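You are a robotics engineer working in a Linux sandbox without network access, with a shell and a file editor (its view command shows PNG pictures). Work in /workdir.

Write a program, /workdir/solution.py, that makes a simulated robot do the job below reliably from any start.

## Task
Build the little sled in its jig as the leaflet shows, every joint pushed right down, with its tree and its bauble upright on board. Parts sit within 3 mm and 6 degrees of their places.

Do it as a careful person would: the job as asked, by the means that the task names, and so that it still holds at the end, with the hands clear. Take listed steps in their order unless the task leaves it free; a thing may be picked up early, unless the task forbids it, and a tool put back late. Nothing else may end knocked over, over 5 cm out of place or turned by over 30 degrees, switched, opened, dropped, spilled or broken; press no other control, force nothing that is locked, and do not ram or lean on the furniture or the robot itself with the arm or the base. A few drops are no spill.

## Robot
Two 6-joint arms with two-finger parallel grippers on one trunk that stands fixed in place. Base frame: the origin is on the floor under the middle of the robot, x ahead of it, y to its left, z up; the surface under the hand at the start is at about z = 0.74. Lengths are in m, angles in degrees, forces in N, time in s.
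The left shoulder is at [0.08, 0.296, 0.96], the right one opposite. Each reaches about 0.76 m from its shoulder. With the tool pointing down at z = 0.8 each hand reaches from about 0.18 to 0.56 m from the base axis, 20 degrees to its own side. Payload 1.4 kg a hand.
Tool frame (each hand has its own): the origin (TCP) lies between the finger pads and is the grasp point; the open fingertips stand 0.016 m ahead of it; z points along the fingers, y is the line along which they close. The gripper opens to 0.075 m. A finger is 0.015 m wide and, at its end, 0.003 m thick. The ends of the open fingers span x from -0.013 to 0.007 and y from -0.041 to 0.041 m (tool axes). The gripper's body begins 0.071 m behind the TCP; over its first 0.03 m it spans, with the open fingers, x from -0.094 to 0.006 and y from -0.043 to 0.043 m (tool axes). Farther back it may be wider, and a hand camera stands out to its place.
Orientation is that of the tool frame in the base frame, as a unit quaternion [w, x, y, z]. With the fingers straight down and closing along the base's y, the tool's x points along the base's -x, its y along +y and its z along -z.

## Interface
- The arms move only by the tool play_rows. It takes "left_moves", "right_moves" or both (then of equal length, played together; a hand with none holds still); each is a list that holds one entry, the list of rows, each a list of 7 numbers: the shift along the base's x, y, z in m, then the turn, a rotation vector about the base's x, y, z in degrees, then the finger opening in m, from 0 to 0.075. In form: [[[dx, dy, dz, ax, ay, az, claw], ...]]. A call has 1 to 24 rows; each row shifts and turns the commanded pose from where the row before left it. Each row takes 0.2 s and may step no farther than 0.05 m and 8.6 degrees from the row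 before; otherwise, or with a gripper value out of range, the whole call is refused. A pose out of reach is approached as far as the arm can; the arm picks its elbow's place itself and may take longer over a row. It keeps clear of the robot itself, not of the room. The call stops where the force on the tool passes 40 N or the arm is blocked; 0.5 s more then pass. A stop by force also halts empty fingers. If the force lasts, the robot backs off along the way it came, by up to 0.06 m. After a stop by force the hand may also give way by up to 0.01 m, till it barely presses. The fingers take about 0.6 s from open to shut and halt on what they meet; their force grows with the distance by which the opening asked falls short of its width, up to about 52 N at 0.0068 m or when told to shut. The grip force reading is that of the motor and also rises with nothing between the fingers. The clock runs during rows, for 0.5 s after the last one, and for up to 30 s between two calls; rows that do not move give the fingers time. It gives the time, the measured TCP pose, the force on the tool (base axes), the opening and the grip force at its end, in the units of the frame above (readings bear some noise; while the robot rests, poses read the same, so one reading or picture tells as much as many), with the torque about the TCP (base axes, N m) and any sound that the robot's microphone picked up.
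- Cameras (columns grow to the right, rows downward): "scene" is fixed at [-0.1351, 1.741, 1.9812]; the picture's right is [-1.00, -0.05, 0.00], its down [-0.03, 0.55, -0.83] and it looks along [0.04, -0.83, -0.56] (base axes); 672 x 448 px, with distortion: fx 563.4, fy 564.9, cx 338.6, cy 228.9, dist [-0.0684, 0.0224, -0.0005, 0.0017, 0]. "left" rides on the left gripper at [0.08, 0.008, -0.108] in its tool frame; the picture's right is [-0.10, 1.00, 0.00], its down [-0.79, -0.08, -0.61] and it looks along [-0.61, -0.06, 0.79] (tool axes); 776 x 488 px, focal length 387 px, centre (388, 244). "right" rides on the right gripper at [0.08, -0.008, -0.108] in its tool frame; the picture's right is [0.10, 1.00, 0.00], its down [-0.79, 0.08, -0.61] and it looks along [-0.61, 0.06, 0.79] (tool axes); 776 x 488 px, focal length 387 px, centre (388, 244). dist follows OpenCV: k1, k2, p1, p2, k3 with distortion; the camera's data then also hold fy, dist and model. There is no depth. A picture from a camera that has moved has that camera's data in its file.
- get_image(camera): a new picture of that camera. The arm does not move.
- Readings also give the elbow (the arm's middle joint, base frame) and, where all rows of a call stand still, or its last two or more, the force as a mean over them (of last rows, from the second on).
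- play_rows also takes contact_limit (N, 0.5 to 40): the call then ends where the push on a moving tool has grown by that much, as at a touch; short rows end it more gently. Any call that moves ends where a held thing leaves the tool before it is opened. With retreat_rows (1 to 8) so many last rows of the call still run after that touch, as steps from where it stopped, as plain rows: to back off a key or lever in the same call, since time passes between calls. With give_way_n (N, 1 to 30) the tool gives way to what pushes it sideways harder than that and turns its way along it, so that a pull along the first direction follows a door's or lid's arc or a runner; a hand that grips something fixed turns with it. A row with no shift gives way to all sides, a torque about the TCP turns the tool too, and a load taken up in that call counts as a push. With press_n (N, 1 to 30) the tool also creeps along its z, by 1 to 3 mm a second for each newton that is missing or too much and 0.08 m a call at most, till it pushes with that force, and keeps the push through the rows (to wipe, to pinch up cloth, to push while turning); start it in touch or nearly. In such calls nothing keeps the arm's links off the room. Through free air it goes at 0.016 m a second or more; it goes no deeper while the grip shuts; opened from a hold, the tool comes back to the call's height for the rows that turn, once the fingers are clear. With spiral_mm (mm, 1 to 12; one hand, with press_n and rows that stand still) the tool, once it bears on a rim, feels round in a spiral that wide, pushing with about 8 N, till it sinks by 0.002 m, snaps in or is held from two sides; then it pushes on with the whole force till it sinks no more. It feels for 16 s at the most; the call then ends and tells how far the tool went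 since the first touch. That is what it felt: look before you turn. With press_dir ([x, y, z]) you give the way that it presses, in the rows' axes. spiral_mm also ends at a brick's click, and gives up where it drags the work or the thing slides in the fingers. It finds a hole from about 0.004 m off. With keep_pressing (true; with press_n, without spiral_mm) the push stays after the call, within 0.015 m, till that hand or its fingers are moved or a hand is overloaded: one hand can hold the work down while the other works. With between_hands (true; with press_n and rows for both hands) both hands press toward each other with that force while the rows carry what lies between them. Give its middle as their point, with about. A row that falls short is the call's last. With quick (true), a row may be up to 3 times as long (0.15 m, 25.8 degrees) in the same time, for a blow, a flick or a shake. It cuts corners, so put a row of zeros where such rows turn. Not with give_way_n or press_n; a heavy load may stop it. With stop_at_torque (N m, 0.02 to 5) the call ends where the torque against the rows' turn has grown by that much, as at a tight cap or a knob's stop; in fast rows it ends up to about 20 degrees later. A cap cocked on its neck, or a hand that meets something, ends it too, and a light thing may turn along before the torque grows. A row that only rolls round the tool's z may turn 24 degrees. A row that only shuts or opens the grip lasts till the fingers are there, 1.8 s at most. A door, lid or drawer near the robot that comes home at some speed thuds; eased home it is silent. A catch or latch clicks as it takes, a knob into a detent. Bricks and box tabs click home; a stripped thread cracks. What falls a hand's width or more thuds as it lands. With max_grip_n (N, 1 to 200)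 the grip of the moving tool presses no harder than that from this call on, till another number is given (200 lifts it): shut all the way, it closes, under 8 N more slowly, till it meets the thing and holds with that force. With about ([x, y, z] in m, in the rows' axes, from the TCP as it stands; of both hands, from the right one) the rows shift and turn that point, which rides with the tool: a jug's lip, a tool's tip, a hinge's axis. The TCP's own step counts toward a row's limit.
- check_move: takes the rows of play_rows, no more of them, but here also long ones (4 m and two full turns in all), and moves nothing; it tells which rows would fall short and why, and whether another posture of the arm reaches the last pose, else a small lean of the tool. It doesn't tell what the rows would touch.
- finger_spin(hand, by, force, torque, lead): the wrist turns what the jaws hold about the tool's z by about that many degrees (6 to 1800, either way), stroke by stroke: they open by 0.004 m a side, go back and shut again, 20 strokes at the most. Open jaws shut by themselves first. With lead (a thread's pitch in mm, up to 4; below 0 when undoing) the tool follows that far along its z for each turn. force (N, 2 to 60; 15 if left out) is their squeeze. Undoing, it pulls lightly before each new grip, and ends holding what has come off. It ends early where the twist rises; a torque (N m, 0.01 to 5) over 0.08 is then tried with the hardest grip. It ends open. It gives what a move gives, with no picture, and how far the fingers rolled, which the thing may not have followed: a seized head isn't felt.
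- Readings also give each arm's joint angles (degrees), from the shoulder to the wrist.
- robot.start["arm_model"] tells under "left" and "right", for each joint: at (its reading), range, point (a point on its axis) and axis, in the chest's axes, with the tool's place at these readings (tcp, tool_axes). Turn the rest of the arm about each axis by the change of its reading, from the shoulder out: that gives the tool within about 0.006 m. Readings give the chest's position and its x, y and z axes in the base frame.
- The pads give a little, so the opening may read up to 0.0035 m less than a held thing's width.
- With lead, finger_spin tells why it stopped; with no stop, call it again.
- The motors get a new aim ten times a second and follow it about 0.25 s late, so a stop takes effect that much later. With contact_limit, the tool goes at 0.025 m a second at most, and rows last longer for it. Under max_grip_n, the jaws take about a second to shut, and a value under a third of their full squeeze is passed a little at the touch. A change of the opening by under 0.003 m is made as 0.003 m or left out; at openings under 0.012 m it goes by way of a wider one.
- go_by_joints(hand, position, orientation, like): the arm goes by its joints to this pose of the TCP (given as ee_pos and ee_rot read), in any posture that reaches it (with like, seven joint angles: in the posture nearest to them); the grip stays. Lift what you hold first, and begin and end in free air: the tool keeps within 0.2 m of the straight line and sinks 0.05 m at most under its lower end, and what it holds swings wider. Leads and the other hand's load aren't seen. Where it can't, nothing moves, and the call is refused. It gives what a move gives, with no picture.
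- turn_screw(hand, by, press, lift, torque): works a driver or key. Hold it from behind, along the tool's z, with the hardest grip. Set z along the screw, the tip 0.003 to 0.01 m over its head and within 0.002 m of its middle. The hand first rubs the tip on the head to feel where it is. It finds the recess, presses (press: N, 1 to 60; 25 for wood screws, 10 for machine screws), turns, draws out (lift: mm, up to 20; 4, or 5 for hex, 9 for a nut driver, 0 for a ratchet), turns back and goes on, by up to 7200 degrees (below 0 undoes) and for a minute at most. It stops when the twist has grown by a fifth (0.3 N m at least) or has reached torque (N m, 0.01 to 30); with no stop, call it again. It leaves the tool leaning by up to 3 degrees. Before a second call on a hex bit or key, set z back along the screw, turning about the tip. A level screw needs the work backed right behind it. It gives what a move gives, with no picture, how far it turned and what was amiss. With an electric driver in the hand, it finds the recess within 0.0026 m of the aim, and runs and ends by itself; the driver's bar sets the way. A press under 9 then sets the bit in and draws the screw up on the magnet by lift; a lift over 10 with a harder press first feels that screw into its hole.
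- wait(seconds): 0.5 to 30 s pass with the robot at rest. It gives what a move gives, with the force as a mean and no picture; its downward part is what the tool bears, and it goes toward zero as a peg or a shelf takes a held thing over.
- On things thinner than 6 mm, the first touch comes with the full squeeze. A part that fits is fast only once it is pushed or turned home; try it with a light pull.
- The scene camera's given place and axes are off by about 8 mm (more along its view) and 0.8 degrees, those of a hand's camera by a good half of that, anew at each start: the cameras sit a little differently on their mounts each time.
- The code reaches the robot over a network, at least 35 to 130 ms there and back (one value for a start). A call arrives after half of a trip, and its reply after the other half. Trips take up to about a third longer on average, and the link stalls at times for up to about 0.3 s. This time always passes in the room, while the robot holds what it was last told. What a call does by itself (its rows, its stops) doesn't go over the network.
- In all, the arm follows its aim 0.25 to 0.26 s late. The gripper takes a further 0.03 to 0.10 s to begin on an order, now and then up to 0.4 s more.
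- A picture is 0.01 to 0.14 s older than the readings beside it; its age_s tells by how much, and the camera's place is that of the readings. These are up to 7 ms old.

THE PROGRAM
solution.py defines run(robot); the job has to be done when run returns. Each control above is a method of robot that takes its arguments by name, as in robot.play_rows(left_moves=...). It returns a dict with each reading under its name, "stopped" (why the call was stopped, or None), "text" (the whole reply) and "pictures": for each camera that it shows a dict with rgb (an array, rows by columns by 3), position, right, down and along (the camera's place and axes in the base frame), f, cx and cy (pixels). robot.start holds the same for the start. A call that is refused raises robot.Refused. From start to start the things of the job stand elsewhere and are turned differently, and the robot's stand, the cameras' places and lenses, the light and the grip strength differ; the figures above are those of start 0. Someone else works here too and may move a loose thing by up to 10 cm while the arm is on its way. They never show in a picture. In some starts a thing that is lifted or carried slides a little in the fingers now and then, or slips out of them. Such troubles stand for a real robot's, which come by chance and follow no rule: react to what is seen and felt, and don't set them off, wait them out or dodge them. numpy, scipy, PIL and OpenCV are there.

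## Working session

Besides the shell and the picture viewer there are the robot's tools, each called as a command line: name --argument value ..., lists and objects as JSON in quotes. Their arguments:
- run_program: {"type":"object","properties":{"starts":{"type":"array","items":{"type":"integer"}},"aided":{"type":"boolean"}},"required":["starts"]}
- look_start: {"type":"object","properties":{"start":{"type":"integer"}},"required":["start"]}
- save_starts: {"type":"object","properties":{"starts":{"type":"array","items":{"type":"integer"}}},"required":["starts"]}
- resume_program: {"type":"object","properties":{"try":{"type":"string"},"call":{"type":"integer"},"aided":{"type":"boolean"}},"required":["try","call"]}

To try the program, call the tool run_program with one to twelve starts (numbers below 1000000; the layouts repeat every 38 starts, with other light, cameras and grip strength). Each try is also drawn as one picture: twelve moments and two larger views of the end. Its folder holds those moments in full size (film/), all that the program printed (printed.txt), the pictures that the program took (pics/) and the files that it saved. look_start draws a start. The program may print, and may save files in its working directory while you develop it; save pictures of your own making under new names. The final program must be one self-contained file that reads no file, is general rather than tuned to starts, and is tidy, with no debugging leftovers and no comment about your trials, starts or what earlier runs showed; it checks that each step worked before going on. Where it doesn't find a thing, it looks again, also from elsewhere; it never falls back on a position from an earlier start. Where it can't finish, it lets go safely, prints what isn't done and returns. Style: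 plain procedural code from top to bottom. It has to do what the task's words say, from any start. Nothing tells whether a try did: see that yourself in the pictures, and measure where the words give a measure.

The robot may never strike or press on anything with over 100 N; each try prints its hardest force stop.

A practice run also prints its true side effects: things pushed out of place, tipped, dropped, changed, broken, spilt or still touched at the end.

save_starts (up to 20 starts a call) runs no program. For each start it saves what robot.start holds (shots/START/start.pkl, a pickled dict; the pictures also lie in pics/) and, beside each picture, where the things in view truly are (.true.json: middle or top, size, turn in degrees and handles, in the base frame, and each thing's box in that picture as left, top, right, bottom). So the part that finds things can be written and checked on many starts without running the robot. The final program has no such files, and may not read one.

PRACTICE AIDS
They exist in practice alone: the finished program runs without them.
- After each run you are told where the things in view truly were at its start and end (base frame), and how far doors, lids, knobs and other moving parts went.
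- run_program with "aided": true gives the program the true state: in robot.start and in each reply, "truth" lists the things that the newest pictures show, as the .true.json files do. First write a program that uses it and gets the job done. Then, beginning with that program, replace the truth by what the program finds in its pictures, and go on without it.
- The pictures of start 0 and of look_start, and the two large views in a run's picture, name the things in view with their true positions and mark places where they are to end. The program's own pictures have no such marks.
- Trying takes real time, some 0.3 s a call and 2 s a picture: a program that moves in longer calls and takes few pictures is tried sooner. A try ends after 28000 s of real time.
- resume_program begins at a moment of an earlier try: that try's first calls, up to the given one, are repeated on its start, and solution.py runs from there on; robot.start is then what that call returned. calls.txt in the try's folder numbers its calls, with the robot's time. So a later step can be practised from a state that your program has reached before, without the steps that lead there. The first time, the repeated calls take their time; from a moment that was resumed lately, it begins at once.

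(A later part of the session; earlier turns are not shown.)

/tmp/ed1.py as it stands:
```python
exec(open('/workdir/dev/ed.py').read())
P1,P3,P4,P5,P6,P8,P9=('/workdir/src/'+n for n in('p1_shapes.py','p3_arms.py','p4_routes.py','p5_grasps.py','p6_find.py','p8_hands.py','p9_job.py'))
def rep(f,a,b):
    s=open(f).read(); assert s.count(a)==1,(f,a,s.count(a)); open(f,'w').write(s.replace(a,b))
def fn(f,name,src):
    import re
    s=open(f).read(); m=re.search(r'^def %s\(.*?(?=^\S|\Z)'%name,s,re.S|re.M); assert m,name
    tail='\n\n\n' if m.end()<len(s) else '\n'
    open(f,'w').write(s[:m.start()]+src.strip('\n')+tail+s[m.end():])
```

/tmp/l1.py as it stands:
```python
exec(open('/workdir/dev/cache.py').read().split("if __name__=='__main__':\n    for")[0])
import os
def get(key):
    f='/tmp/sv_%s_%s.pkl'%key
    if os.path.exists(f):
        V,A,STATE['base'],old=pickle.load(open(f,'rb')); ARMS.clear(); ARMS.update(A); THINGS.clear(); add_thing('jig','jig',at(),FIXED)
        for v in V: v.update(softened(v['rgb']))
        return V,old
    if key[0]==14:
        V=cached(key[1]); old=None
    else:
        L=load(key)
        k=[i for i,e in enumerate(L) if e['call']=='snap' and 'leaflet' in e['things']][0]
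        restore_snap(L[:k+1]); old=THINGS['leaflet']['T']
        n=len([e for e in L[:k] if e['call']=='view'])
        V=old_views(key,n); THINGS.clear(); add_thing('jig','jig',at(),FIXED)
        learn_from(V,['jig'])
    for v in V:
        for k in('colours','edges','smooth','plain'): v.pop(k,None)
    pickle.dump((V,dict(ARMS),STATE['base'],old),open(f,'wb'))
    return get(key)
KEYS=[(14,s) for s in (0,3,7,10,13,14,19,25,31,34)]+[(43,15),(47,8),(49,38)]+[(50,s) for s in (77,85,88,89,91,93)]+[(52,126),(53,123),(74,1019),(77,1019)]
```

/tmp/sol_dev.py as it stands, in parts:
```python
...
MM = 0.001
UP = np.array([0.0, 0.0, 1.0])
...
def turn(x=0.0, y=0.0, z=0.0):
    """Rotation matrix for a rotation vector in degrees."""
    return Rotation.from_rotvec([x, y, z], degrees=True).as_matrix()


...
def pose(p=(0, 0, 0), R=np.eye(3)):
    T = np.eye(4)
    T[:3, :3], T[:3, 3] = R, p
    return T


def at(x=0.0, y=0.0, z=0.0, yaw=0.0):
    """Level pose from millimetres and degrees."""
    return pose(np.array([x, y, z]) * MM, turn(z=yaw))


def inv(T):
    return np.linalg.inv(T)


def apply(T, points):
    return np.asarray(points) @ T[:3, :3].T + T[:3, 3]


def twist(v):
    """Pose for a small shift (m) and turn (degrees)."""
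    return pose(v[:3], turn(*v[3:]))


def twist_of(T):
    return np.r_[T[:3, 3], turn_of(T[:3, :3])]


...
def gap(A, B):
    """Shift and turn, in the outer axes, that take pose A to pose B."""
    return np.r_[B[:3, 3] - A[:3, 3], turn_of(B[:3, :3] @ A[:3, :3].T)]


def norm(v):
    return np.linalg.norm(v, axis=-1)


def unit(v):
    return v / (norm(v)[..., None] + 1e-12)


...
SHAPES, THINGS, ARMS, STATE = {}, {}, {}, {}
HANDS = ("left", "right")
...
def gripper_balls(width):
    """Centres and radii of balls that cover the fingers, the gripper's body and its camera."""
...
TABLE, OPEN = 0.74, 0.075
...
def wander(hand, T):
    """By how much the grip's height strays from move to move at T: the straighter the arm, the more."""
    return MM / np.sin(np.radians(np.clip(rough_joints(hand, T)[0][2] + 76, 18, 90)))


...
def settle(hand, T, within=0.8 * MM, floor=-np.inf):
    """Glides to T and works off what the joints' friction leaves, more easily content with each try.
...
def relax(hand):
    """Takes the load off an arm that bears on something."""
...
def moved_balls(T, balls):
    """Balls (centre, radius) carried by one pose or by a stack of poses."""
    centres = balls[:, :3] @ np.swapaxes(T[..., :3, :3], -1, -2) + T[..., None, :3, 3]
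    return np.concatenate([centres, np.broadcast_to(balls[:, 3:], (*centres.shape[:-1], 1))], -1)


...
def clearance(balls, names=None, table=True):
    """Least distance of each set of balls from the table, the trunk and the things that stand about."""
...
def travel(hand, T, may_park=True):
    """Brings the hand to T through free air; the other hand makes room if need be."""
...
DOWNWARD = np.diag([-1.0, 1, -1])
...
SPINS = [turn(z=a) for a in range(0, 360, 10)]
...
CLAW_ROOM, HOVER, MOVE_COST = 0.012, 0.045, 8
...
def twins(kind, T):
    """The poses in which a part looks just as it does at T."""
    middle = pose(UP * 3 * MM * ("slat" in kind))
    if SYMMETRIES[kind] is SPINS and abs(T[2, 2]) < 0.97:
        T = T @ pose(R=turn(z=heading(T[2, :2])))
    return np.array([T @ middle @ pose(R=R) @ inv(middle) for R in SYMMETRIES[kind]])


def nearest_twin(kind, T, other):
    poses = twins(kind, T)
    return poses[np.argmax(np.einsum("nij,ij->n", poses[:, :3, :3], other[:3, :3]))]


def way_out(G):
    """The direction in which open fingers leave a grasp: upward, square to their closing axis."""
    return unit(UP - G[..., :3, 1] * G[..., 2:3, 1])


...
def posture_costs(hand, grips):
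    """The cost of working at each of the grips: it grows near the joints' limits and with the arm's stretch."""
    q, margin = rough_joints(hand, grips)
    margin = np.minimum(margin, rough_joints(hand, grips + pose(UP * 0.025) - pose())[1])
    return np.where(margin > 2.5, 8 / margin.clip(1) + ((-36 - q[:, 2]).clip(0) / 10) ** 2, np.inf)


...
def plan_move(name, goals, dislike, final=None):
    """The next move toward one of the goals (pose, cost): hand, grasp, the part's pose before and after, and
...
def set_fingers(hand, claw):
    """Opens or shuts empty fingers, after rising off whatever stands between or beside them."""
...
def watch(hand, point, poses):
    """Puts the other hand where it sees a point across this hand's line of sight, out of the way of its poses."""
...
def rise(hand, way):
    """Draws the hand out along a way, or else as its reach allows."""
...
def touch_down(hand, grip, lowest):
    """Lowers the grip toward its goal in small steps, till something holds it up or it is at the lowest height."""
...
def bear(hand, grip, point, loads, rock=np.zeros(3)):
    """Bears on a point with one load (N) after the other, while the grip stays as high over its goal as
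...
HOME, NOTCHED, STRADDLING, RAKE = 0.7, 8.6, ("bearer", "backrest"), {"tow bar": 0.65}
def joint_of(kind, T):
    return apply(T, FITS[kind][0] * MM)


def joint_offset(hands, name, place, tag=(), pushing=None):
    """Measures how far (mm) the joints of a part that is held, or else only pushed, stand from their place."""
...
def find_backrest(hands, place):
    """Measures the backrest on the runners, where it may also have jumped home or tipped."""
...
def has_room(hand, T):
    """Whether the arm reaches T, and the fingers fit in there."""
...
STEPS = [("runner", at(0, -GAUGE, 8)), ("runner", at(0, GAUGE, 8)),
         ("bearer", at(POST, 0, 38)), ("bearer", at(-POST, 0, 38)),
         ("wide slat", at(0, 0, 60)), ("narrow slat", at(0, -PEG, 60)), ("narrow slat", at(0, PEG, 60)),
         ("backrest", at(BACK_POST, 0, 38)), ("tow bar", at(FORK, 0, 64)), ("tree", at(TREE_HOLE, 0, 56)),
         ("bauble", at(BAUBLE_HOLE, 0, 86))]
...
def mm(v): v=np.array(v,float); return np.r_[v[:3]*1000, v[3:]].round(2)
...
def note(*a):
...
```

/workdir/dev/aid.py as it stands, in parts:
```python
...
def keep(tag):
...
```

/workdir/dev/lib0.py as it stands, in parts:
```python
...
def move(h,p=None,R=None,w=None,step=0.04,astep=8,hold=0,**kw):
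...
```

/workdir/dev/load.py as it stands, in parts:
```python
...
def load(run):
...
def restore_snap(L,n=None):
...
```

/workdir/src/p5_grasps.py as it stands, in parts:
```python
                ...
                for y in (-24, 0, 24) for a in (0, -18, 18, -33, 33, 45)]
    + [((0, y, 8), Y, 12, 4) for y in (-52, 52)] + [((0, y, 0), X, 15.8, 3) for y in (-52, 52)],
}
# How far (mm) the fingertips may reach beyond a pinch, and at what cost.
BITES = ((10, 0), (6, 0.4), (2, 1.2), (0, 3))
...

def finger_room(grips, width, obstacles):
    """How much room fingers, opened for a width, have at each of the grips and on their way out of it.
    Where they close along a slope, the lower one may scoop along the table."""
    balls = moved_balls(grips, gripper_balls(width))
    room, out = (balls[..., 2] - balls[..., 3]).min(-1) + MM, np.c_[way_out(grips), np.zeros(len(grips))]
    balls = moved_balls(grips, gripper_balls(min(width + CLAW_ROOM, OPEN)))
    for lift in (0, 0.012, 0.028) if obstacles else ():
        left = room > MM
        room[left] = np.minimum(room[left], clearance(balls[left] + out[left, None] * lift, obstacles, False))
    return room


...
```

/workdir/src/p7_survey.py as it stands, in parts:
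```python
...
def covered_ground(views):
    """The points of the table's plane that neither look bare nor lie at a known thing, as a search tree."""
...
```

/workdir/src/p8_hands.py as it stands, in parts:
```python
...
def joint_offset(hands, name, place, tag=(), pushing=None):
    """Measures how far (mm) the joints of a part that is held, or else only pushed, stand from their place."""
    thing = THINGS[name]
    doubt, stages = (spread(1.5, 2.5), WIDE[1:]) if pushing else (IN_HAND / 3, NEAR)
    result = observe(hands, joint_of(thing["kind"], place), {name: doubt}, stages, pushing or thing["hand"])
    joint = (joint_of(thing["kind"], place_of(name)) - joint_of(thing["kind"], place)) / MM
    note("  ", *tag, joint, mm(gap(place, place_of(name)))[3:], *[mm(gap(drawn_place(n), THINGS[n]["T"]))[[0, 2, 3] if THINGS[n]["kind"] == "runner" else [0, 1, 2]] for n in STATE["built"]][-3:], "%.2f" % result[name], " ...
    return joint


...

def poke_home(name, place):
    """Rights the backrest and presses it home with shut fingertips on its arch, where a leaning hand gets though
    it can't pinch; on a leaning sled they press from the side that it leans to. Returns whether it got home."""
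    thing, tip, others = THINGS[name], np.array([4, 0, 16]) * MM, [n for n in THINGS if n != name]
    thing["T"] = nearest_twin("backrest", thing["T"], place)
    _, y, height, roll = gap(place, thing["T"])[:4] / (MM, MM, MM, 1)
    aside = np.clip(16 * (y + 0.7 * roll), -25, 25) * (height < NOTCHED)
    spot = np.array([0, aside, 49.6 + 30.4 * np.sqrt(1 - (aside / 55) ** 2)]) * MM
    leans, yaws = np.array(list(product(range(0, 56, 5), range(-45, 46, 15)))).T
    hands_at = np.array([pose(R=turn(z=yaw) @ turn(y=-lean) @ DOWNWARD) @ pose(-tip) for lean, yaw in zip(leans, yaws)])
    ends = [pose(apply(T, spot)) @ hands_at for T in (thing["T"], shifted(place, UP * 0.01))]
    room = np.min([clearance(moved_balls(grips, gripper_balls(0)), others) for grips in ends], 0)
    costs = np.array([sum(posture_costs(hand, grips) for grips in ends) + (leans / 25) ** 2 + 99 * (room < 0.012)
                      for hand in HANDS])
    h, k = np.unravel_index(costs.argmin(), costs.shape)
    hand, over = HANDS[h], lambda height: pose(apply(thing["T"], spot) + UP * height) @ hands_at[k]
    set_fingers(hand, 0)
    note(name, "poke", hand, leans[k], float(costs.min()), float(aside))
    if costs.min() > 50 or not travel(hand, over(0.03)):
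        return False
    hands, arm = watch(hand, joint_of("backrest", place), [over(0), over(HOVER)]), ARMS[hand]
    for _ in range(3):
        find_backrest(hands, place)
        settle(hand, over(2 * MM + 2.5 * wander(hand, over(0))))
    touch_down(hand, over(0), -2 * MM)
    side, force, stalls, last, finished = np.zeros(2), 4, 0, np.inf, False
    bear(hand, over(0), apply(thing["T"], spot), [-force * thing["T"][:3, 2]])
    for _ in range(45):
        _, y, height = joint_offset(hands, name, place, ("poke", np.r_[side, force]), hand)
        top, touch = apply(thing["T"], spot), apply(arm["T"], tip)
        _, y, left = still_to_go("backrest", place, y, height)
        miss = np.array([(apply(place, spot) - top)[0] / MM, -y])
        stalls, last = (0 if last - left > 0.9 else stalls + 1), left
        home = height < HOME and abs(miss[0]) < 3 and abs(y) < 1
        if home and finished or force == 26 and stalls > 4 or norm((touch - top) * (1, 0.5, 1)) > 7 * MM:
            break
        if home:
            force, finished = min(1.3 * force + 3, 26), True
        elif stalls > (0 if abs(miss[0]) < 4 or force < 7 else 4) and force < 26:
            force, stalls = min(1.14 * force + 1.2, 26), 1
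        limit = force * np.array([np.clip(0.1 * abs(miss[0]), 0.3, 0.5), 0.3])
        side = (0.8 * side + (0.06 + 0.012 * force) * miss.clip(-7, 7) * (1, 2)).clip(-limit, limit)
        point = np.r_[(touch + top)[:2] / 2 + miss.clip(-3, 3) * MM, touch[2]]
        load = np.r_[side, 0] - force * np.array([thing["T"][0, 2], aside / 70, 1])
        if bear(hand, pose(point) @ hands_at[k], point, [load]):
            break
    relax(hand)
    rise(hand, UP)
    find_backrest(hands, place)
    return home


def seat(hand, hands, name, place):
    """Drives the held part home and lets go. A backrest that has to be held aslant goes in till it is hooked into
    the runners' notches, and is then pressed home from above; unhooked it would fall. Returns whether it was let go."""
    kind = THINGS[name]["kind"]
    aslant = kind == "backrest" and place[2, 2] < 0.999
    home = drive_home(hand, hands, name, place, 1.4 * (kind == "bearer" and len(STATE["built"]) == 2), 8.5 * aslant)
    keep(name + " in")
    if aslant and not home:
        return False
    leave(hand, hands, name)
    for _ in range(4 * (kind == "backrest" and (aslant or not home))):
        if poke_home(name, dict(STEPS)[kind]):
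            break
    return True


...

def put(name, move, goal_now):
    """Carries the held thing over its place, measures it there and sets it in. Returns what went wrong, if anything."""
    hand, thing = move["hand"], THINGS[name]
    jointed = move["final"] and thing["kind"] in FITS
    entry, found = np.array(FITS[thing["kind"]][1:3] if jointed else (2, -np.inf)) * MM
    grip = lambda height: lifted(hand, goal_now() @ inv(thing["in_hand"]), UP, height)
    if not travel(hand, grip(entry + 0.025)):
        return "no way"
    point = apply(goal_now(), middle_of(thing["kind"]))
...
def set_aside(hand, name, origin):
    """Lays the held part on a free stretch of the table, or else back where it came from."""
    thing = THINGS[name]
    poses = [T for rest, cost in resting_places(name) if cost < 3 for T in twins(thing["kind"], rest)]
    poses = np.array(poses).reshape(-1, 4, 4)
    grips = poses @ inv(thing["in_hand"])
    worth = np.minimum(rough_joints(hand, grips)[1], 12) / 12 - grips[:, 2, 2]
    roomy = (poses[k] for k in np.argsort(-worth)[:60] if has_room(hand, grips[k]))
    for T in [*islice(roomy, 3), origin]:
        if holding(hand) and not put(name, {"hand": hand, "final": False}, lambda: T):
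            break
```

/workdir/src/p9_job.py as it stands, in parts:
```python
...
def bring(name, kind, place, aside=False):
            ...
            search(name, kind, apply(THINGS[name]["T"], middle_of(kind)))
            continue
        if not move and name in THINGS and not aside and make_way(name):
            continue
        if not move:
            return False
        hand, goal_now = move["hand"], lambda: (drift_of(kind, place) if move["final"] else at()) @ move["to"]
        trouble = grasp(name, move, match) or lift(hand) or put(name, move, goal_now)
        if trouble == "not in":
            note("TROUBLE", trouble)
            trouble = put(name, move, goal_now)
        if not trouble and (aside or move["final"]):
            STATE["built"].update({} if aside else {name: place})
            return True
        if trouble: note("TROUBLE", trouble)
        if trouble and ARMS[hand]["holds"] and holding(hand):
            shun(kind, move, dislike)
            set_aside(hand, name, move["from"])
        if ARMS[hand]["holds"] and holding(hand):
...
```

```bash
cd /workdir; cat > /tmp/e.py <<'E'
exec(open('/tmp/ed1.py').read()); P7='/workdir/src/p7_survey.py'
rep(P5,'''((0, y, 0), X, 15.8, 3) for y in (-52, 52)],
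''','''((0, y, 0), X, 15.8, 3) for y in (-52, 52)],
    "bauble": [((0, 0, 0), turn(x=a) @ Y, 45, 2) for a in (30, 60)],
''')
fn(P5,'finger_room','''
def finger_room(grips, width, obstacles):
    """How much room fingers, shut to a width and opened, have at each of the grips and on their way out of it.
    Where they close along a slope, the lower one may scoop along the table."""
    shut, opened = (moved_balls(grips, gripper_balls(claw)) for claw in (width, min(width + CLAW_ROOM, OPEN)))
    room, out = (shut[..., 2] - shut[..., 3]).min(-1) + MM, np.c_[way_out(grips), np.zeros(len(grips))]
    for balls, lift in ((opened, 0), (opened, 0.012), (opened, 0.028), (shut, 0)) if obstacles else ():
        left = room > MM
        room[left] = np.minimum(room[left], clearance(balls[left] + out[left, None] * lift, obstacles, False))
    return room
''')
rep(P8,'''def put(name, move''','''def roomiest(hand, goal):
    """A pose of the held bauble at its goal that leaves the hand room: spun and, if need be, tipped for now."""
    in_hand, tips = THINGS["bauble"]["in_hand"], np.arange(-21, 22, 3)
    poses = np.concatenate([twins("bauble", goal) @ pose(R=turn(*in_hand[1, :3] * tip)) for tip in tips])
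    room = finger_room(poses @ inv(in_hand), ARMS[hand]["width"], THINGS).clip(None, 5 * MM) / MM
    return poses[np.argmin(posture_costs(hand, poses @ inv(in_hand)) + np.repeat(abs(tips), len(SPINS)) / 3 - room)]


def put(name, move''')
rep(P8,'''12) / 12 - grips[:, 2, 2]
''','''12) / 12 - grips[:, 2, 2] + 3 * poses[:, 2, 2] * (name == "bauble")
''')
rep(P9,'''        if trouble == "not in":
            note("TROUBLE", trouble)
''','''        if trouble == "not in" or trouble == "badly held" and kind == "bauble":
            note("TROUBLE", trouble)
            move["to"] = roomiest(hand, move["to"]) if kind == "bauble" else move["to"]
''')
E
python3 /tmp/e.py; cat > /tmp/b1.py <<'E'
exec(open('/workdir/dev/load.py').read())
L=load((76,1078)); restore_snap(L)
for a in ARMS.values(): a['holds']=None
S=dict(STEPS)
for n in('backrest','tow bar','tree'): THINGS[n].update(T=S[n],hand=None); STATE['built'][n]=S[n]
exec(open('/tmp/l1.py').read().split('\n',1)[1].split('KEYS')[0])
keepT,keepA,keepB=dict(THINGS),dict(ARMS),STATE['base']
V,_=get((14,14)); THINGS.update(keepT); STATE['covered']=covered_ground(V); ARMS.update(keepA); STATE['base']=keepB
for tw in ([52.5,-118.8,35,0,0,0],[52.5,-118.8,35.0,-8.2,16.7,-6.1],[50.6,-118.9,34.7,53.1,10.0,-9.8],[53.7,-119.3,35.0,-35.6,-58.0,-8.4],[53,-119,35,-70,20,0]):
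    THINGS['bauble'].update(T=twist(np.array(tw)*([MM]*3+[1]*3)),hand=None); print(tw)
    for i in range(4):
        t=time.time(); move=plan_move('bauble',[(S['bauble'],0)],0)
        print('   ',move and (move["hand"], move["final"], "%.1f" % move["cost"],mm(twist_of(move['to'])).round(),mm(twist_of(move["to"] @ move["grasp"] @ pose(R=DOWNWARD))).round()),'%.0fs'%(time.time()-t))
        if not move or move['final']: break
        THINGS['bauble']['T']=move['to']
    if move:
        h=move['hand']; ARMS[h]['width']=.044
        for p in (0,-4,4,-10,10):
            THINGS['bauble'].update(hand=h,in_hand=pose(R=turn(y=p))@inv(move['grasp']))
            T=roomiest(h,move['to']); print('      ',p,has_room(h,move['to']@inv(THINGS['bauble']['in_hand'])),'tilt %.0f'%np.degrees(np.arccos(min(T[2,2],1))),mm(twist_of(T@inv(THINGS['bauble']['in_hand'])@pose(R=DOWNWARD))).round(),has_room(h,T@inv(THINGS['bauble']['in_hand'])))
E
python3 /tmp/b1.py
```

```text
[52.5, -118.8, 35, 0, 0, 0]
    ('left', True, '6.5', array([ 20.,   0.,  86.,   0.,   0., 170.]), array([ 12.,   1.,  92.,  -4., -50.,  -9.])) 3s
       0 True tilt 0 [ 12.   1.  92.  -4. -50.  -9.] True
       -4 True tilt 0 [ 12.   1.  92.  -4. -46.  -9.] True
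       4 True tilt 0 [ 12.  -0.  92.   0. -54.   0.] True
       -10 True tilt 0 [ 12.   1.  92.  -3. -40. -10.] True
       10 False tilt 6 [ 13.  -0.  93.   0. -54.   0.] True
[52.5, -118.8, 35.0, -8.2, 16.7, -6.1]
    ('right', True, '6.4', array([ 20.,   0.,  86.,   0.,   0., 180.]), array([ 12.,   0.,  92.,  -0., -55.,  -0.])) 3s
       0 True tilt 0 [ 12.   0.  92.  -0. -55.  -0.] True
       -4 True tilt 0 [ 12.  -1.  92.   4. -51.   9.] True
       4 False tilt 9 [ 13.  -1.  93.   4. -50.   9.] True
       -10 False tilt 3 [ 12.  -1.  91.   4. -48.   9.] True
       10 False tilt 0 [ 19.  -8.  92.  45. -54.  71.] True
[50.6, -118.9, 34.7, 53.1, 10.0, -9.8]
    ('right', False, '23.8', array([  51., -118.,   35.,   46.,   55., -107.]), array([  46., -123.,   42.,   18.,  -42.,   42.])) 12s
    ('right', True, '8.7', array([  20.,    0.,   86.,   -0.,   -0., -170.]), array([ 12.,  -1.,  92.,   4., -50.,   9.])) 3s
       0 True tilt 0 [ 12.  -1.  92.   4. -50.   9.] True
       -4 True tilt 3 [ 12.  -1.  92.   4. -49.   9.] True
       4 True tilt 0 [ 12.  -0.  92.   0. -54.   0.] True
       -10 False tilt 9 [ 12.  -1.  91.   4. -49.   9.] True
       10 False tilt 6 [ 13.  -0.  93.   0. -54.   0.] True
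[53.7, -119.3, 35.0, -35.6, -58.0, -8.4]
    ('right', True, '8.1', array([20.,  0., 86.,  0.,  0., 10.]), array([  9.,  -2.,  95.,   4., -50.,   9.])) 2s
       0 True tilt 0 [  9.  -2.  95.   4. -50.   9.] True
       -4 True tilt 3 [  9.  -2.  94.   4. -49.   9.] True
       4 True tilt 0 [  9.   0.  95.  -0. -54.  -0.] True
       -10 False tilt 9 [  8.  -2.  93.   4. -49.   9.] True
       10 False tilt 6 [ 10.   0.  96.  -0. -54.  -0.] True
[53, -119, 35, -70, 20, 0]
    ('right', False, '27.2', array([  51., -118.,   35.,  -42.,  -24., -114.]), array([  45., -129.,   42.,   31.,  -54.,   54.])) 10s
    ('right', True, '10.6', array([ 20.,   0.,  86.,  -0.,  -0., -90.]), array([ 20., -14.,  90.,  58., -58.,  76.])) 3s
       0 True tilt 0 [ 20. -14.  90.  58. -58.  76.] True
       -4 True tilt 0 [ 20. -14.  90.  55. -55.  77.] True
       4 False tilt 3 [ 20. -13.  90.  59. -59.  75.] True
       -10 True tilt 9 [  7.   0.  92.  -0. -56.  -0.] True
       10 False tilt 9 [ 20. -13.  92.  59. -59.  75.] True
```

```bash
cd /workdir; cat > /tmp/e.py <<'E'
exec(open('/tmp/ed1.py').read())
fn(P8,'poke_home','''
def poke_home(name, place):
    """Presses on the backrest's arch with a leaning hand, which gets there though it can't pinch. A slanted plate is
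    only righted, lightly, by the upper finger's tip. For the firm push that finger's pad lies over the far edge and
    the lower finger stands before the plate, so that the hand can't slide off. Returns whether the plate got home."""
    thing, others, claw = THINGS[name], [n for n in THINGS if n != name], 0.037
    thing["T"] = nearest_twin("backrest", thing["T"], place)
    roll, slant = gap(place, thing["T"])[3:5]
    firm, aside = int(slant > -7), np.clip(5 * roll, -20, 20)
    spot, most = np.array([4 * firm, aside, 49.6 + 30.4 * np.sqrt(1 - (aside / 55) ** 2)]) * MM, (10, 26)[firm]
    sides, swings = np.array(list(product((-1, 1), (-15, 0, 15)))).T
    hands_at = np.array([pose(R=turn(y=-55) @ DOWNWARD @ turn(z=90 * side) @ turn(y=swing))
                         @ at(2 * firm, -side * claw / MM / 2, 10 * firm - 16) for side, swing in zip(sides, swings)])
    ends = [pose(apply(T, spot)) @ hands_at for T in (thing["T"], place)]
    room = np.min([clearance(moved_balls(grips, gripper_balls(claw)), others) for grips in ends], 0)
    costs = np.array([sum(posture_costs(hand, grips) for grips in ends) + abs(swings) / 10 + 99 * (room < 5 * MM)
                      for hand in HANDS])
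    h, k = np.unravel_index(costs.argmin(), costs.shape)
    hand, over = HANDS[h], lambda height: pose(apply(thing["T"], spot) + UP * height) @ hands_at[k]
    set_fingers(hand, claw)
    note(name, "poke", hand, firm, sides[k], swings[k], float(costs.min()), float(aside))
    if costs.min() > 50 or not travel(hand, over(0.012) @ at(z=-30)):
        return False
    hands, arm = watch(hand, joint_of("backrest", place), [over(0), over(HOVER)]), ARMS[hand]
    for height in (8, 2, 2):
        find_backrest(hands, place)
        settle(hand, over(height * MM + 2.5 * wander(hand, over(0))))
    keep("poke %d over" % STATE["robot"].n)
    touch_down(hand, over(0), -2 * MM)
    side, force, stalls, last, finished = np.zeros(2), 4, 0, np.inf, False
    bear(hand, over(0), apply(thing["T"], spot), [-force * thing["T"][:3, 2]])
    for _ in range(45):
        _, y, height = joint_offset(hands, name, place, ("poke", np.r_[side, force]), hand)
        top, touch = apply(thing["T"], spot), (arm["T"] @ inv(hands_at[k]))[:3, 3]
        note("      touch", (touch - top) / MM)
        miss = np.array([(apply(place, spot) - top)[0] / MM, -y])
        stalls, last = (0 if last - height > 0.8 else stalls + 1), height
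        home = height < HOME and abs(miss[0]) < 3 and abs(y) < 1
        if (home and finished if firm else miss[0] < 3) or force == most and stalls > 4 \\
                or norm((touch - top) * (1, 0.6, 1)) > 9 * MM:
            break
        if home:
            force, finished = min(1.3 * force + 3, most), True
        elif stalls > (0 if abs(miss[0]) < 4 or force < 7 else 4) and force < most:
            force, stalls = min(1.14 * force + 1.2, most), 1
        limit = force * np.array([np.clip(0.1 * abs(miss[0]), 0.3, 0.5), 0.3])
        side = (0.8 * side + (0.06 + 0.012 * force) * miss.clip(-7, 7) * (1, 2)).clip(-limit, limit)
        point = np.r_[(touch + top)[:2] / 2 + miss.clip(-3, 3) * MM, touch[2]]
        load = np.r_[side, 0] - force * np.array([thing["T"][0, 2], aside / 70, 1])
        if bear(hand, pose(point) @ hands_at[k], point, [load]):
            break
    keep("poke %d end" % STATE["robot"].n)
    relax(hand)
    rise(hand, unit(UP - 0.3 * X))
    find_backrest(hands, place)
    return home and finished
''')
rep(P8,'range(4 * (kind == "backrest"','range(5 * (kind == "backrest"')
rep(P8,''', *([(apply(ARMS[pushing]["T"], (0.004, 0, 0.016)) - apply(thing["T"], UP * 0.08)) / MM] if pushing else []))''',')')
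E
python3 /tmp/e.py; python3 build.py dev/aid.py exp/e8.py; cat exp/e8.py
```

```text
2591 lines
undefined: []
unused: 
def go(robot):
    set_up(robot); STATE['built'] = {}; t0 = time.time()
    survey(); note('survey', round(time.time() - t0), 'jig', mm(twist_of(inv(STATE['base'])))[[0,1,5]], 'missing', [n for k in list(PARTS)+['leaflet','rack','slat rest','ornament rack'] for n in names_of(k) if n not in THINGS])
    left = build() + [n + ' not fitted' for k in PARTS for n in names_of(k) if n not in STATE['built']]; clear_hands()
    note('FIN', left, round(time.time() - t0))
```

run_program --starts '[1192,1230,1190,1095]'

```text
start 1192: the program ran to its end; ended at 2073 s after 1673 calls; force stops 0; side effects: none; picture: runs/079_start1192/film.png
truly, at the start (base frame, m): sled runner middle [0.555, 0.232, 0.778], turned -87.0 degrees; sled runner middle [0.557, 0.187, 0.778], turned -87.0 degrees; cross bearer middle [0.365, 0.303, 0.756], turned 104.0 degrees; cross bearer middle [0.39, 0.111, 0.756], turned -158.0 degrees; backrest middle [0.626, 0.318, 0.784], turned -87.0 degrees; narrow slat middle [0.425, -0.08, 0.756], turned -86.0 degrees; narrow slat middle [0.434, -0.2, 0.756], turned -86.0 degrees; wide slat middle [0.429, -0.14, 0.756], turned -86.0 degrees; tow bar middle [0.691, -0.187, 0.748], turned 94.0 degrees; small bauble middle [0.623, 0.002, 0.786], turned 16.0 degrees; mini yarn tree middle [0.517, -0.267, 0.777], turned -15.0 degrees; slat rest middle [0.429, -0.14, 0.746], turned -86.0 degrees; clear dome middle [0.487, 0.58, 0.777], turned -90.0 degrees; green mailer left inner wall middle [0.475, -0.376, 0.741], turned to -0.0 degrees (shut 90.0, open 0.0); ornament rack middle [0.617, -0.076, 0.748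], turned -101.0 degrees; name board middle [0.637, 0.54, 0.763], turned -90.0 degrees
truly, at the end (base frame, m): sled runner middle [0.556, 0.12, 0.782], turned -90.0 degrees; sled runner middle [0.556, 0.04, 0.782], turned -90.0 degrees; cross bearer middle [0.516, 0.08, 0.794], turned 90.0 degrees; cross bearer middle [0.622, 0.08, 0.794], turned -90.0 degrees; backrest middle [0.655, 0.082, 0.823], turned -90.0 degrees; narrow slat middle [0.569, 0.038, 0.803], turned -90.0 degrees; narrow slat middle [0.569, 0.122, 0.804], turned -90.0 degrees; wide slat middle [0.569, 0.081, 0.803], turned -90.0 degrees; tow bar middle [0.454, 0.08, 0.804], turned 90.0 degrees; small bauble middle [0.589, 0.081, 0.836], turned 84.0 degrees; mini yarn tree middle [0.541, 0.08, 0.834], turned 61.0 degrees; green mailer left front ear middle [0.405, -0.463, 0.741], turned to -0.0 degrees (shut 90.0, open 0.0); green mailer left wall top middle [0.475, -0.41, 0.741], turned to -0.0 degrees (shut 90.0, open 0.0); green mailer left outer wall middle [0.475, -0.445, 0.741], turned to -0.0 degrees (shut 90.0, open 0.0); green mailer left inner wall middle [0.475, -0.376, 0.741], turned to -0.0 degrees (shut 90.0, open 0.0); green mailer front wall middle [0.403, -0.58, 0.741], turned to -0.0 degrees (shut 90.0, open 0.0)
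truly, parts that move: green mailer left inner wall turns from 90 (shut) to 0 (open) degrees: -0 at the start, -0 to -0 on the way, -0 at the end; green mailer left wall top turns from 90 (shut) to 0 (open) degrees: -0 at the start, -0 to -0 on the way, -0 at the end; green mailer left front ear turns from 90 (shut) to 0 (open) degrees: -0 at the start, -0 to -0 on the way, -0 at the end; green mailer left outer wall turns from 90 (shut) to 0 (open) degrees: -0 at the start, -0 to -0 on the way, -0 at the end; green mailer front wall turns from 90 (shut) to 0 (open) degrees: -0 at the start, -0 to -0 on the way, -0 at the end; green mailer left back ear turns from 90 (shut) to 0 (open) degrees: 0 at the start, 0 to 0 on the way, 0 at the end; green mailer left lid wing turns from 90 (shut) to 0 (open) degrees: 0 at the start, 0 to 0 on the way, 0 at the end

start 1230: the program ran to its end; ended at 1406 s after 1302 calls; force stops 0; side effects: none; picture: runs/079_start1230/film.png
truly, at the start (base frame, m): sled runner middle [0.555, 0.232, 0.778], turned -87.0 degrees; sled runner middle [0.557, 0.187, 0.778], turned -87.0 degrees; cross bearer middle [0.365, 0.303, 0.756], turned 104.0 degrees; cross bearer middle [0.39, 0.111, 0.756], turned -158.0 degrees; backrest middle [0.626, 0.318, 0.784], turned -87.0 degrees; narrow slat middle [0.425, -0.08, 0.756], turned -86.0 degrees; narrow slat middle [0.434, -0.2, 0.756], turned -86.0 degrees; wide slat middle [0.429, -0.14, 0.756], turned -86.0 degrees; tow bar middle [0.691, -0.187, 0.748], turned 94.0 degrees; small bauble middle [0.623, 0.002, 0.786], turned 16.0 degrees; mini yarn tree middle [0.517, -0.267, 0.777], turned -15.0 degrees; green mailer left front ear middle [0.405, -0.463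, 0.741], turned to -0.0 degrees (shut 90.0, open 0.0); clear dome middle [0.487, 0.58, 0.777], turned -90.0 degrees; green mailer front wall middle [0.403, -0.58, 0.741], turned to -0.0 degrees (shut 90.0, open 0.0); green mailer left outer wall middle [0.475, -0.445, 0.741], turned to -0.0 degrees (shut 90.0, open 0.0); green mailer left wall top middle [0.475, -0.41, 0.741], turned to -0.0 degrees (shut 90.0, open 0.0)
truly, at the end (base frame, m): sled runner middle [0.556, 0.121, 0.782], turned -90.0 degrees; sled runner middle [0.556, 0.041, 0.782], turned -90.0 degrees; cross bearer middle [0.517, 0.081, 0.795], turned 90.0 degrees; cross bearer middle [0.622, 0.081, 0.794], turned -90.0 degrees; backrest middle [0.657, 0.079, 0.821], turned -90.0 degrees; narrow slat middle [0.569, 0.039, 0.805], turned -90.0 degrees; narrow slat middle [0.569, 0.123, 0.804], turned -90.0 degrees; wide slat middle [0.569, 0.081, 0.804], turned -90.0 degrees; tow bar middle [0.454, 0.081, 0.805], turned 90.0 degrees; small bauble middle [0.59, 0.081, 0.836], turned 12.0 degrees; mini yarn tree middle [0.541, 0.081, 0.834], turned 53.0 degrees; green mailer left front ear middle [0.405, -0.463, 0.741], turned to -0.0 degrees (shut 90.0, open 0.0); green mailer left wall top middle [0.475, -0.41, 0.741], turned to -0.0 degrees (shut 90.0, open 0.0); green mailer left outer wall middle [0.475, -0.445, 0.741], turned to -0.0 degrees (shut 90.0, open 0.0); green mailer left inner wall middle [0.475, -0.376, 0.741], turned to -0.0 degrees (shut 90.0, open 0.0); green mailer front wall middle [0.403, -0.58, 0.741], turned to -0.0 degrees (shut 90.0, open 0.0)
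truly, parts that move: green mailer left front ear turns from 90 (shut) to 0 (open) degrees: -0 at the start, -0 to -0 on the way, -0 at the end; green mailer front wall turns from 90 (shut) to 0 (open) degrees: -0 at the start, -0 to -0 on the way, -0 at the end; green mailer left outer wall turns from 90 (shut) to 0 (open) degrees: -0 at the start, -0 to -0 on the way, -0 at the end; green mailer left wall top turns from 90 (shut) to 0 (open) degrees: -0 at the start, -0 to -0 on the way, -0 at the end; green mailer left inner wall turns from 90 (shut) to 0 (open) degrees: -0 at the start, -0 to -0 on the way, -0 at the end; green mailer left back ear turns from 90 (shut) to 0 (open) degrees: 0 at the start, 0 to 0 on the way, 0 at the end; green mailer left lid wing turns from 90 (shut) to 0 (open) degrees: 0 at the start, 0 to 0 on the way, 0 at the end

start 1190: the program ran to its end; ended at 1361 s after 1219 calls; force stops 0; side effects: none; picture: runs/079_start1190/film.png
truly, at the start (base frame, m): sled runner middle [0.487, 0.234, 0.778], turned -100.0 degrees; sled runner middle [0.48, 0.19, 0.778], turned -100.0 degrees; cross bearer middle [0.39, 0.419, 0.756], turned 179.0 degrees; cross bearer middle [0.497, 0.316, 0.76], turned -100.0 degrees; backrest middle [0.575, 0.302, 0.784], turned -100.0 degrees; narrow slat middle [0.383, -0.096, 0.756], turned -73.0 degrees; narrow slat middle [0.418, -0.211, 0.756], turned -73.0 degrees; wide slat middle [0.4, -0.154, 0.756], turned -73.0 degrees; tow bar middle [0.674, 0.069, 0.748], turned 68.0 degrees; small bauble middle [0.648, -0.066, 0.772], turned -44.0 degrees; mini yarn tree middle [0.656, -0.212, 0.777], turned 154.0 degrees; slotted rack middle [0.504, 0.272, 0.745],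 turned -100.0 degrees; green mailer left front ear middle [0.355, -0.463, 0.741], turned to -0.0 degrees (shut 90.0, open 0.0); green mailer left wall top middle [0.425, -0.41, 0.741], turned to -0.0 degrees (shut 90.0, open 0.0); green mailer left outer wall middle [0.425, -0.445, 0.741], turned to -0.0 degrees (shut 90.0, open 0.0); green mailer left inner wall middle [0.425, -0.376, 0.741], turned to -0.0 degrees (shut 90.0, open 0.0)
truly, at the end (base frame, m): sled runner middle [0.507, 0.12, 0.782], turned -90.0 degrees; sled runner middle [0.507, 0.04, 0.782], turned -90.0 degrees; cross bearer middle [0.468, 0.08, 0.794], turned 90.0 degrees; cross bearer middle [0.572, 0.081, 0.794], turned -90.0 degrees; backrest middle [0.609, 0.08, 0.818], turned -90.0 degrees; narrow slat middle [0.52, 0.039, 0.804], turned -90.0 degrees; narrow slat middle [0.52, 0.122, 0.804], turned -90.0 degrees; wide slat middle [0.52, 0.081, 0.803], turned -90.0 degrees; tow bar middle [0.404, 0.08, 0.804], turned 89.0 degrees; small bauble middle [0.541, 0.081, 0.835], turned -55.0 degrees; mini yarn tree middle [0.492, 0.081, 0.834], turned -179.0 degrees; green mailer left front ear middle [0.355, -0.463, 0.741], turned to -0.0 degrees (shut 90.0, open 0.0); green mailer left wall top middle [0.425, -0.41, 0.741], turned to -0.0 degrees (shut 90.0, open 0.0); green mailer left inner wall middle [0.425, -0.376, 0.741], turned to -0.0 degrees (shut 90.0, open 0.0); green mailer left outer wall middle [0.425, -0.445, 0.741], turned to -0.0 degrees (shut 90.0, open 0.0); clear dome middle [0.437, 0.58, 0.777], turned -90.0 degrees
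truly, parts that move: green mailer left front ear turns from 90 (shut) to 0 (open) degrees: -0 at the start, -0 to -0 on the way, -0 at the end; green mailer left wall top turns from 90 (shut) to 0 (open) degrees: -0 at the start, -0 to -0 on the way, -0 at the end; green mailer left outer wall turns from 90 (shut) to 0 (open) degrees: -0 at the start, -0 to -0 on the way, -0 at the end; green mailer left inner wall turns from 90 (shut) to 0 (open) degrees: -0 at the start, -0 to -0 on the way, -0 at the end; green mailer front wall turns from 90 (shut) to 0 (open) degrees: -0 at the start, -0 to -0 on the way, -0 at the end; green mailer left back ear turns from 90 (shut) to 0 (open) degrees: 0 at the start, 0 to 0 on the way, 0 at the end; green mailer left lid wing turns from 90 (shut) to 0 (open) degrees: 0 at the start, 0 to 0 on the way, 0 at the end

start 1095: the program ran to its end; ended at 859 s after 803 calls; force stops 0; side effects: none; picture: runs/079_start1095/film.png
truly, at the start (base frame, m): sled runner middle [0.568, -0.149, 0.778], turned -144.0 degrees; sled runner middle [0.532, -0.175, 0.778], turned -144.0 degrees; cross bearer middle [0.483, 0.044, 0.756], turned 53.0 degrees; cross bearer middle [0.631, -0.096, 0.76], turned -144.0 degrees; backrest middle [0.679, -0.161, 0.784], turned -144.0 degrees; narrow slat middle [0.34, -0.291, 0.756], turned -134.0 degrees; narrow slat middle [0.256, -0.376, 0.756], turned -134.0 degrees; wide slat middle [0.298, -0.333, 0.756], turned -134.0 degrees; tow bar middle [0.452, -0.61, 0.748], turned -59.0 degrees; small bauble middle [0.446, -0.457, 0.772], turned -106.0 degrees; mini yarn tree middle [0.397, -0.52, 0.777], turned -162.0 degrees; slat rest middle [0.298, -0.333,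 0.746], turned -134.0 degrees; ornament rack middle [0.355, -0.454, 0.748], turned -135.0 degrees; green mailer left lid wing middle [0.106, -0.694, 0.741], turned to 0.0 degrees (shut 90.0, open 0.0); leaflet middle [0.703, -0.432, 0.873], turned -141.0 degrees
truly, at the end (base frame, m): sled runner middle [0.479, -0.238, 0.782], turned -135.0 degrees; sled runner middle [0.423, -0.295, 0.782], turned -135.0 degrees; cross bearer middle [0.423, -0.238, 0.794], turned 45.0 degrees; cross bearer middle [0.497, -0.313, 0.794], turned -135.0 degrees; backrest middle [0.523, -0.339, 0.818], turned -135.0 degrees; narrow slat middle [0.43, -0.305, 0.804], turned -135.0 degrees; narrow slat middle [0.489, -0.246, 0.804], turned -135.0 degrees; wide slat middle [0.46, -0.275, 0.803], turned -135.0 degrees; tow bar middle [0.378, -0.194, 0.804], turned 46.0 degrees; small bauble middle [0.474, -0.29, 0.836], turned -76.0 degrees; mini yarn tree middle [0.44, -0.256, 0.834], turned -131.0 degrees; ornament rack middle [0.355, -0.454, 0.748], turned -135.0 degrees; slat rest middle [0.298, -0.333, 0.746], turned -134.0 degrees; green mailer left back ear middle [0.058, -0.642, 0.741], turned to 0.0 degrees (shut 90.0, open 0.0); green mailer left lid wing middle [0.106, -0.694, 0.741], turned to 0.0 degrees (shut 90.0, open 0.0); leaflet middle [0.703, -0.432, 0.873], turned -141.0 degrees
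truly, parts that move: green mailer left lid wing turns from 90 (shut) to 0 (open) degrees: 0 at the start, 0 to 0 on the way, 0 at the end; green mailer left inner wall turns from 90 (shut) to 0 (open) degrees: -0 at the start, -0 to -0 on the way, -0 at the end; green mailer left back ear turns from 90 (shut) to 0 (open) degrees: 0 at the start, 0 to 0 on the way, 0 at the end
```

```bash
cd /workdir; ls -la runs/079*/log.pkl; cat > /tmp/pk.sh <<'E'
awk '/backrest plan/{f=1} f' $1/notes.txt | grep -E "poke|touch|found|FAULT|backrest|FIN|down" | sed -E 's/(\]) \[[^]]*\] \[[^]]*\] (\[[^]]*\] [0-9.]+ *)$/\1 \2/' | awk '/touch/{sub(/^[0-9]+ +touch/,""); printf "%s",$0; next}{printf "\n%s",$0}' | sed -E 's/ +/ /g'
E
sh /tmp/pk.sh runs/079_start1230 | head -100
```

```text
-rw-r--r-- 1 agent agent 52090762 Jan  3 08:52 runs/079_start1095/log.pkl
-rw-r--r-- 1 agent agent 70053338 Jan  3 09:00 runs/079_start1190/log.pkl
-rw-r--r-- 1 agent agent 81301961 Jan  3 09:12 runs/079_start1192/log.pkl
-rw-r--r-- 1 agent agent 77097760 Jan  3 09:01 runs/079_start1230/log.pkl

551 backrest plan ('left', True, '22.1', '8') [69.0 1.0 104.3 -23.3 -7.8 87.0]
555 pick backrest 0.95 [-0.5 -0.7 -0.7 -0.5 0.3 -0.3] [-7.2 -5.0 49.4 0.0 -1.0 -0.4]
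557 pick backrest 0.94 [-0.6 -0.5 -0.7 -0.5 0.3 -0.3] [-2.8 -2.0 22.7 0.3 -0.2 -0.1]
563 pick backrest 0.89 [-0.6 -0.8 -0.6 -0.6 0.3 -0.4] [0.5 0.7 0.0 0.1 0.1 0.4]
572 held backrest 0.89 [1.0 -0.0 -1.2 0.1 -1.3 0.2]
576 over backrest 0.88 miss [-0.4 -1.1 2.5 0.1 0.2 -0.1]
580 over backrest 0.88 miss [-0.7 -0.2 -0.9 -0.1 0.3 -0.4]
583 down [-2.9 0.5 15.4 0.2 1.1 -0.1] 3
621 backrest poke left 0 1 0 0.325 -0.747
625 found 0.80 [3.5 0.7 7.0 -0.2 -20.8 0.5]
630 found 0.81 [3.3 0.6 6.9 -0.3 -20.6 0.4]
633 found 0.82 [3.6 0.9 7.2 -0.3 -20.7 0.5]
638 down [1.6 -0.8 0.8 -0.5 -0.8 -0.4] 5
640 poke [0.0 0.0 4.0] [0.2 1.2 6.4] [-0.6 -20.9 0.5] [0.3 1.0 0.9] 0.82 [1.5 -0.4 0.7]
642 poke [0.8 -0.3 4.0] [0.5 1.0 6.2] [0.7 -19.9 0.5] [0.0 1.4 1.2] 0.83 [1.5 -0.4 0.7]
644 poke [1.5 -0.5 5.8] [0.8 1.1 6.2] [0.6 -18.5 0.3] [-0.0 1.5 1.3] 0.82 [1.5 -0.4 0.4]
646 poke [2.3 -0.7 7.8] [0.9 1.1 6.1] [0.6 -16.3 0.2] [-0.0 1.5 1.3] 0.81 [1.6 -0.4 0.2]
648 poke [2.9 -0.9 7.8] [0.8 1.0 6.0] [0.9 -13.1 0.2] [0.2 1.4 1.2] 0.84 [1.7 -0.5 0.1]
650 poke [3.4 -1.0 7.8] [1.0 0.8 5.8] [1.4 -8.7 0.2] [0.4 1.2 1.2] 0.86 [1.7 -0.6 -0.0]
652 poke [3.8 -1.1 7.8] [1.1 0.7 5.5] [1.8 -3.4 0.3] [0.7 1.0 1.1] 0.87 [1.7 -0.6 -0.1]
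654 poke [3.1 -1.1 10.0] [1.0 -0.2 3.4] [2.9 1.8 0.1] [0.6 0.3 1.0] 0.86 [1.7 -0.5 -0.6]
658 found 0.90 [0.1 0.8 3.4 3.0 2.1 0.1]
659 backrest poke left 1 1 0 0.34 15
661 found 0.88 [0.2 0.8 3.7 2.9 2.1 0.1]
665 found 0.88 [0.0 0.8 3.9 2.9 2.0 0.2]
669 found 0.90 [0.0 0.8 4.0 2.9 2.0 0.2]
675 down [0.8 -0.6 -0.8 0.0 -0.2 -0.1] 5
677 poke [0.0 0.0 4.0] [0.3 0.3 3.8] [2.9 1.4 0.1] [0.4 0.5 1.1] 0.91 [1.8 0.5 -1.3]
679 poke [-0.2 -0.1 4.0] [0.1 0.2 3.8] [3.1 0.4 -0.0] [0.2 0.4 1.2] 0.91 [3.4 -0.2 -2.6]
681 poke [-0.3 -0.1 5.8] [-0.4 0.1 4.1] [3.2 0.2 -0.1] [1.2 3.5 -0.1] 0.89 [3.4 -0.1 -2.7]
683 poke [-0.2 -0.1 7.8] [-0.4 0.1 4.1] [3.3 0.1 -0.1] [1.1 5.9 0.1] 0.89 [3.3 -0.2 -2.9]
685 poke [-0.1 -0.2 10.1] [-0.5 0.1 4.0] [3.4 0.2 -0.0] [1.3 6.0 -0.2] 0.89 [3.3 -0.2 -3.1]
687 poke [-0.0 -0.2 12.7] [-0.8 -0.6 4.0] [6.4 1.7 -1.4] [1.2 6.3 -0.2] 0.52 [1.2 1.7 -7.7]
689 poke [-0.4 0.2 15.6] [-1.4 -2.1 4.6] [6.8 2.0 -1.2] [1.3 4.4 0.0] 0.50 [2.8 -2.5 -8.2]
691 poke [-0.7 1.3 19.0] [-1.7 -2.2 4.5] [6.8 2.5 -1.4] [1.2 4.2 0.0] 0.50 [1.9 -2.5 -10.4]
695 found 0.91 [-0.3 0.3 1.0 2.6 -3.6 -0.1]
696 backrest poke left 1 1 0 0.338 13
698 found 0.84 [0.7 0.9 3.0 2.8 -3.9 0.2]
701 found 0.89 [0.8 1.0 3.1 2.8 -4.0 0.2]
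704 found 0.90 [1.0 1.1 3.1 2.8 -4.0 0.3]
709 down [0.8 -0.2 -0.1 -0.1 -0.0 -0.0] 5
711 poke [0.0 0.0 4.0] [0.3 0.6 2.9] [2.7 -3.9 0.3] [0.2 1.0 1.2] 0.89 [1.2 0.7 -0.5]
713 poke [0.5 -0.1 4.0] [0.2 0.5 3.0] [2.8 -4.0 0.3] [0.1 0.8 1.2] 0.91 [3.5 -2.0 -2.0]
715 poke [1.0 -0.2 5.8] [-0.3 0.4 3.2] [2.9 -4.0 0.3] [0.9 2.9 0.1] 0.89 [3.9 -2.4 -2.4]
717 poke [1.6 -0.3 7.8] [-0.5 0.4 3.4] [2.9 -4.0 0.3] [1.2 5.4 -0.2] 0.91 [5.9 -3.9 -4.3]
719 poke [2.1 -0.4 7.8] [-0.7 0.5 3.4] [2.9 -4.0 0.3] [1.1 5.2 -0.1] 0.90 [7.6 -4.9 -5.8]
723 found 0.91 [0.2 1.1 3.1 2.8 -4.0 0.1]
724 backrest poke left 1 1 0 0.338 14.1
726 found 0.84 [0.3 1.0 2.8 2.9 -4.0 0.3]
731 found 0.91 [0.3 1.0 3.1 2.6 -4.0 0.2]
734 found 0.89 [0.4 1.0 3.0 2.6 -4.0 0.3]
742 down [0.6 -0.7 0.0 -0.6 -0.1 -0.3] 6
744 poke [0.0 0.0 4.0] [-0.4 0.5 2.9] [2.7 -4.0 0.3] [-0.5 0.9 1.2] 0.88 [1.2 1.0 -0.4]
746 poke [0.6 -0.1 4.0] [-0.5 0.5 3.0] [2.8 -4.0 0.3] [-0.5 0.8 1.2] 0.90 [3.3 -1.5 -1.8]
748 poke [1.2 -0.2 5.8] [-1.0 0.4 3.3] [2.9 -4.0 0.3] [0.4 3.3 -0.0] 0.89 [4.3 -2.8 -2.6]
750 poke [1.8 -0.3 7.8] [-1.2 0.5 3.4] [2.9 -4.0 0.3] [0.6 5.8 -0.1] 0.90 [5.8 -3.9 -4.1]
752 poke [2.4 -0.4 7.8] [-1.3 0.5 3.4] [2.9 -4.1 0.3] [0.8 5.5 -0.2] 0.89 [7.6 -4.9 -5.6]
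756 found 0.91 [-0.3 1.1 3.1 2.8 -4.0 0.1]
757 backrest poke left 1 1 0 0.338 14.1
759 found 0.85 [-0.1 0.9 2.5 3.0 -4.0 0.1]
762 found 0.89 [0.1 1.0 3.0 2.6 -4.1 0.3]
765 found 0.88 [-0.1 1.0 3.2 2.8 -4.0 0.3]
775 down [1.2 -0.5 -0.5 -0.1 -0.3 0.1] 6
777 poke [0.0 0.0 4.0] [-0.9 0.5 3.0] [2.8 -4.1 0.3] [-0.9 0.8 1.2] 0.89 [1.2 0.7 -0.3]
779 poke [0.6 -0.1 4.0] [-0.9 0.4 3.1] [2.9 -4.0 0.3] [-0.8 0.8 1.2] 0.89 [2.5 -0.6 -1.2]
781 poke [1.3 -0.2 5.8] [-0.9 0.4 3.0] [2.8 -4.0 0.3] [-0.9 0.8 1.2] 0.90 [4.4 -2.3 -2.7]
783 poke [1.9 -0.3 7.8] [-1.4 0.4 3.3] [2.9 -4.1 0.3] [0.2 3.9 -0.1] 0.89 [6.6 -4.1 -4.8]
785 poke [2.5 -0.4 7.8] [-1.4 0.4 3.4] [3.0 -4.0 0.3] [0.6 5.5 -0.1] 0.90 [7.9 -5.0 -5.9]
789 found 0.91 [-0.2 1.1 3.1 2.8 -4.0 0.1]
791 FAULT [] ['backrest']
797 FAULT [] ['narrow slat 2', 'backrest']
832 FAULT [] ['backrest']
833 backrest poke left 1 1 0 0.335 5.98
836 found 0.84 [0.1 0.6 3.2 3.3 -3.8 0.2]
839 found 0.89 [0.6 0.8 2.9 3.2 -4.0 0.2]
842 found 0.91 [0.5 0.7 3.3 3.3 -3.9 0.3]
847 down [0.8 -0.3 -0.9 -0.1 -0.4 -0.1] 5
849 poke [0.0 0.0 4.0] [-0.4 0.5 3.1] [2.8 -4.0 0.3] [-0.2 0.7 0.0] 0.91 [1.1 1.0 -1.3]
851 poke [0.6 -0.1 4.0] [-0.5 0.6 3.1] [2.8 -4.1 0.3] [-0.2 0.7 0.0] 0.90 [3.2 0.0 -2.7]
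853 poke [1.2 -0.2 5.8] [-0.5 0.6 3.2] [2.8 -4.1 0.3] [-0.2 0.7 0.0] 0.90 [5.6 -1.2 -4.9]
855 poke [1.8 -0.4 7.8] [-0.8 0.5 3.3] [2.9 -4.1 0.3] [-0.2 0.7 0.0] 0.90 [7.3 -1.7 -6.4]
859 found 0.89 [-0.1 1.1 3.1 2.8 -4.0 0.1]
859 backrest again None
866 FAULT [] ['backrest']
892 down [1.3 1.0 0.7 0.2 -0.6 0.2] 4
934 down [0.8 -0.2 11.5 -0.3 -0.3 0.1] 9
973 FAULT ['backrest'] []
979 FAULT [] ['backrest']
980 backrest poke left 1 1 0 0.335 5.06
983 found 0.85 [0.8 0.9 2.5 2.6 -3.9 0.2]
987 found 0.88 [1.1 1.2 2.8 2.5 -4.0 0.2]
989 found 0.89 [1.0 1.1 3.0 2.5 -4.1 0.3]
994 down [1.8 -0.4 -1.1 -0.5 -0.7 -0.0] 5
996 poke [0.0 0.0 4.0] [0.3 0.7 3.0] [2.6 -4.1 0.3] [0.6 0.9 -1.0] 0.90 [1.5 -0.2 -1.3]
998 poke [0.5 -0.2 4.0] [0.2 0.7 3.0] [2.6 -4.1 0.4] [0.6 0.9 -1.0] 0.90 [3.7 -1.0 -2.9]
1000 poke [1.0 -0.3 5.8] [0.1 0.7 3.1] [2.6 -4.1 0.4] [0.6 0.9 -1.0] 0.90 [6.6 -2.2 -5.4]
1002 poke [1.6 -0.4 7.8] [-0.1 0.6 3.1] [2.8 -4.0 0.4] [0.6 0.9 -1.0] 0.91 [8.1 -2.9 -7.1]
1006 found 0.90 [0.6 1.0 2.9 2.7 -4.0 0.1]
1006 backrest again None
```

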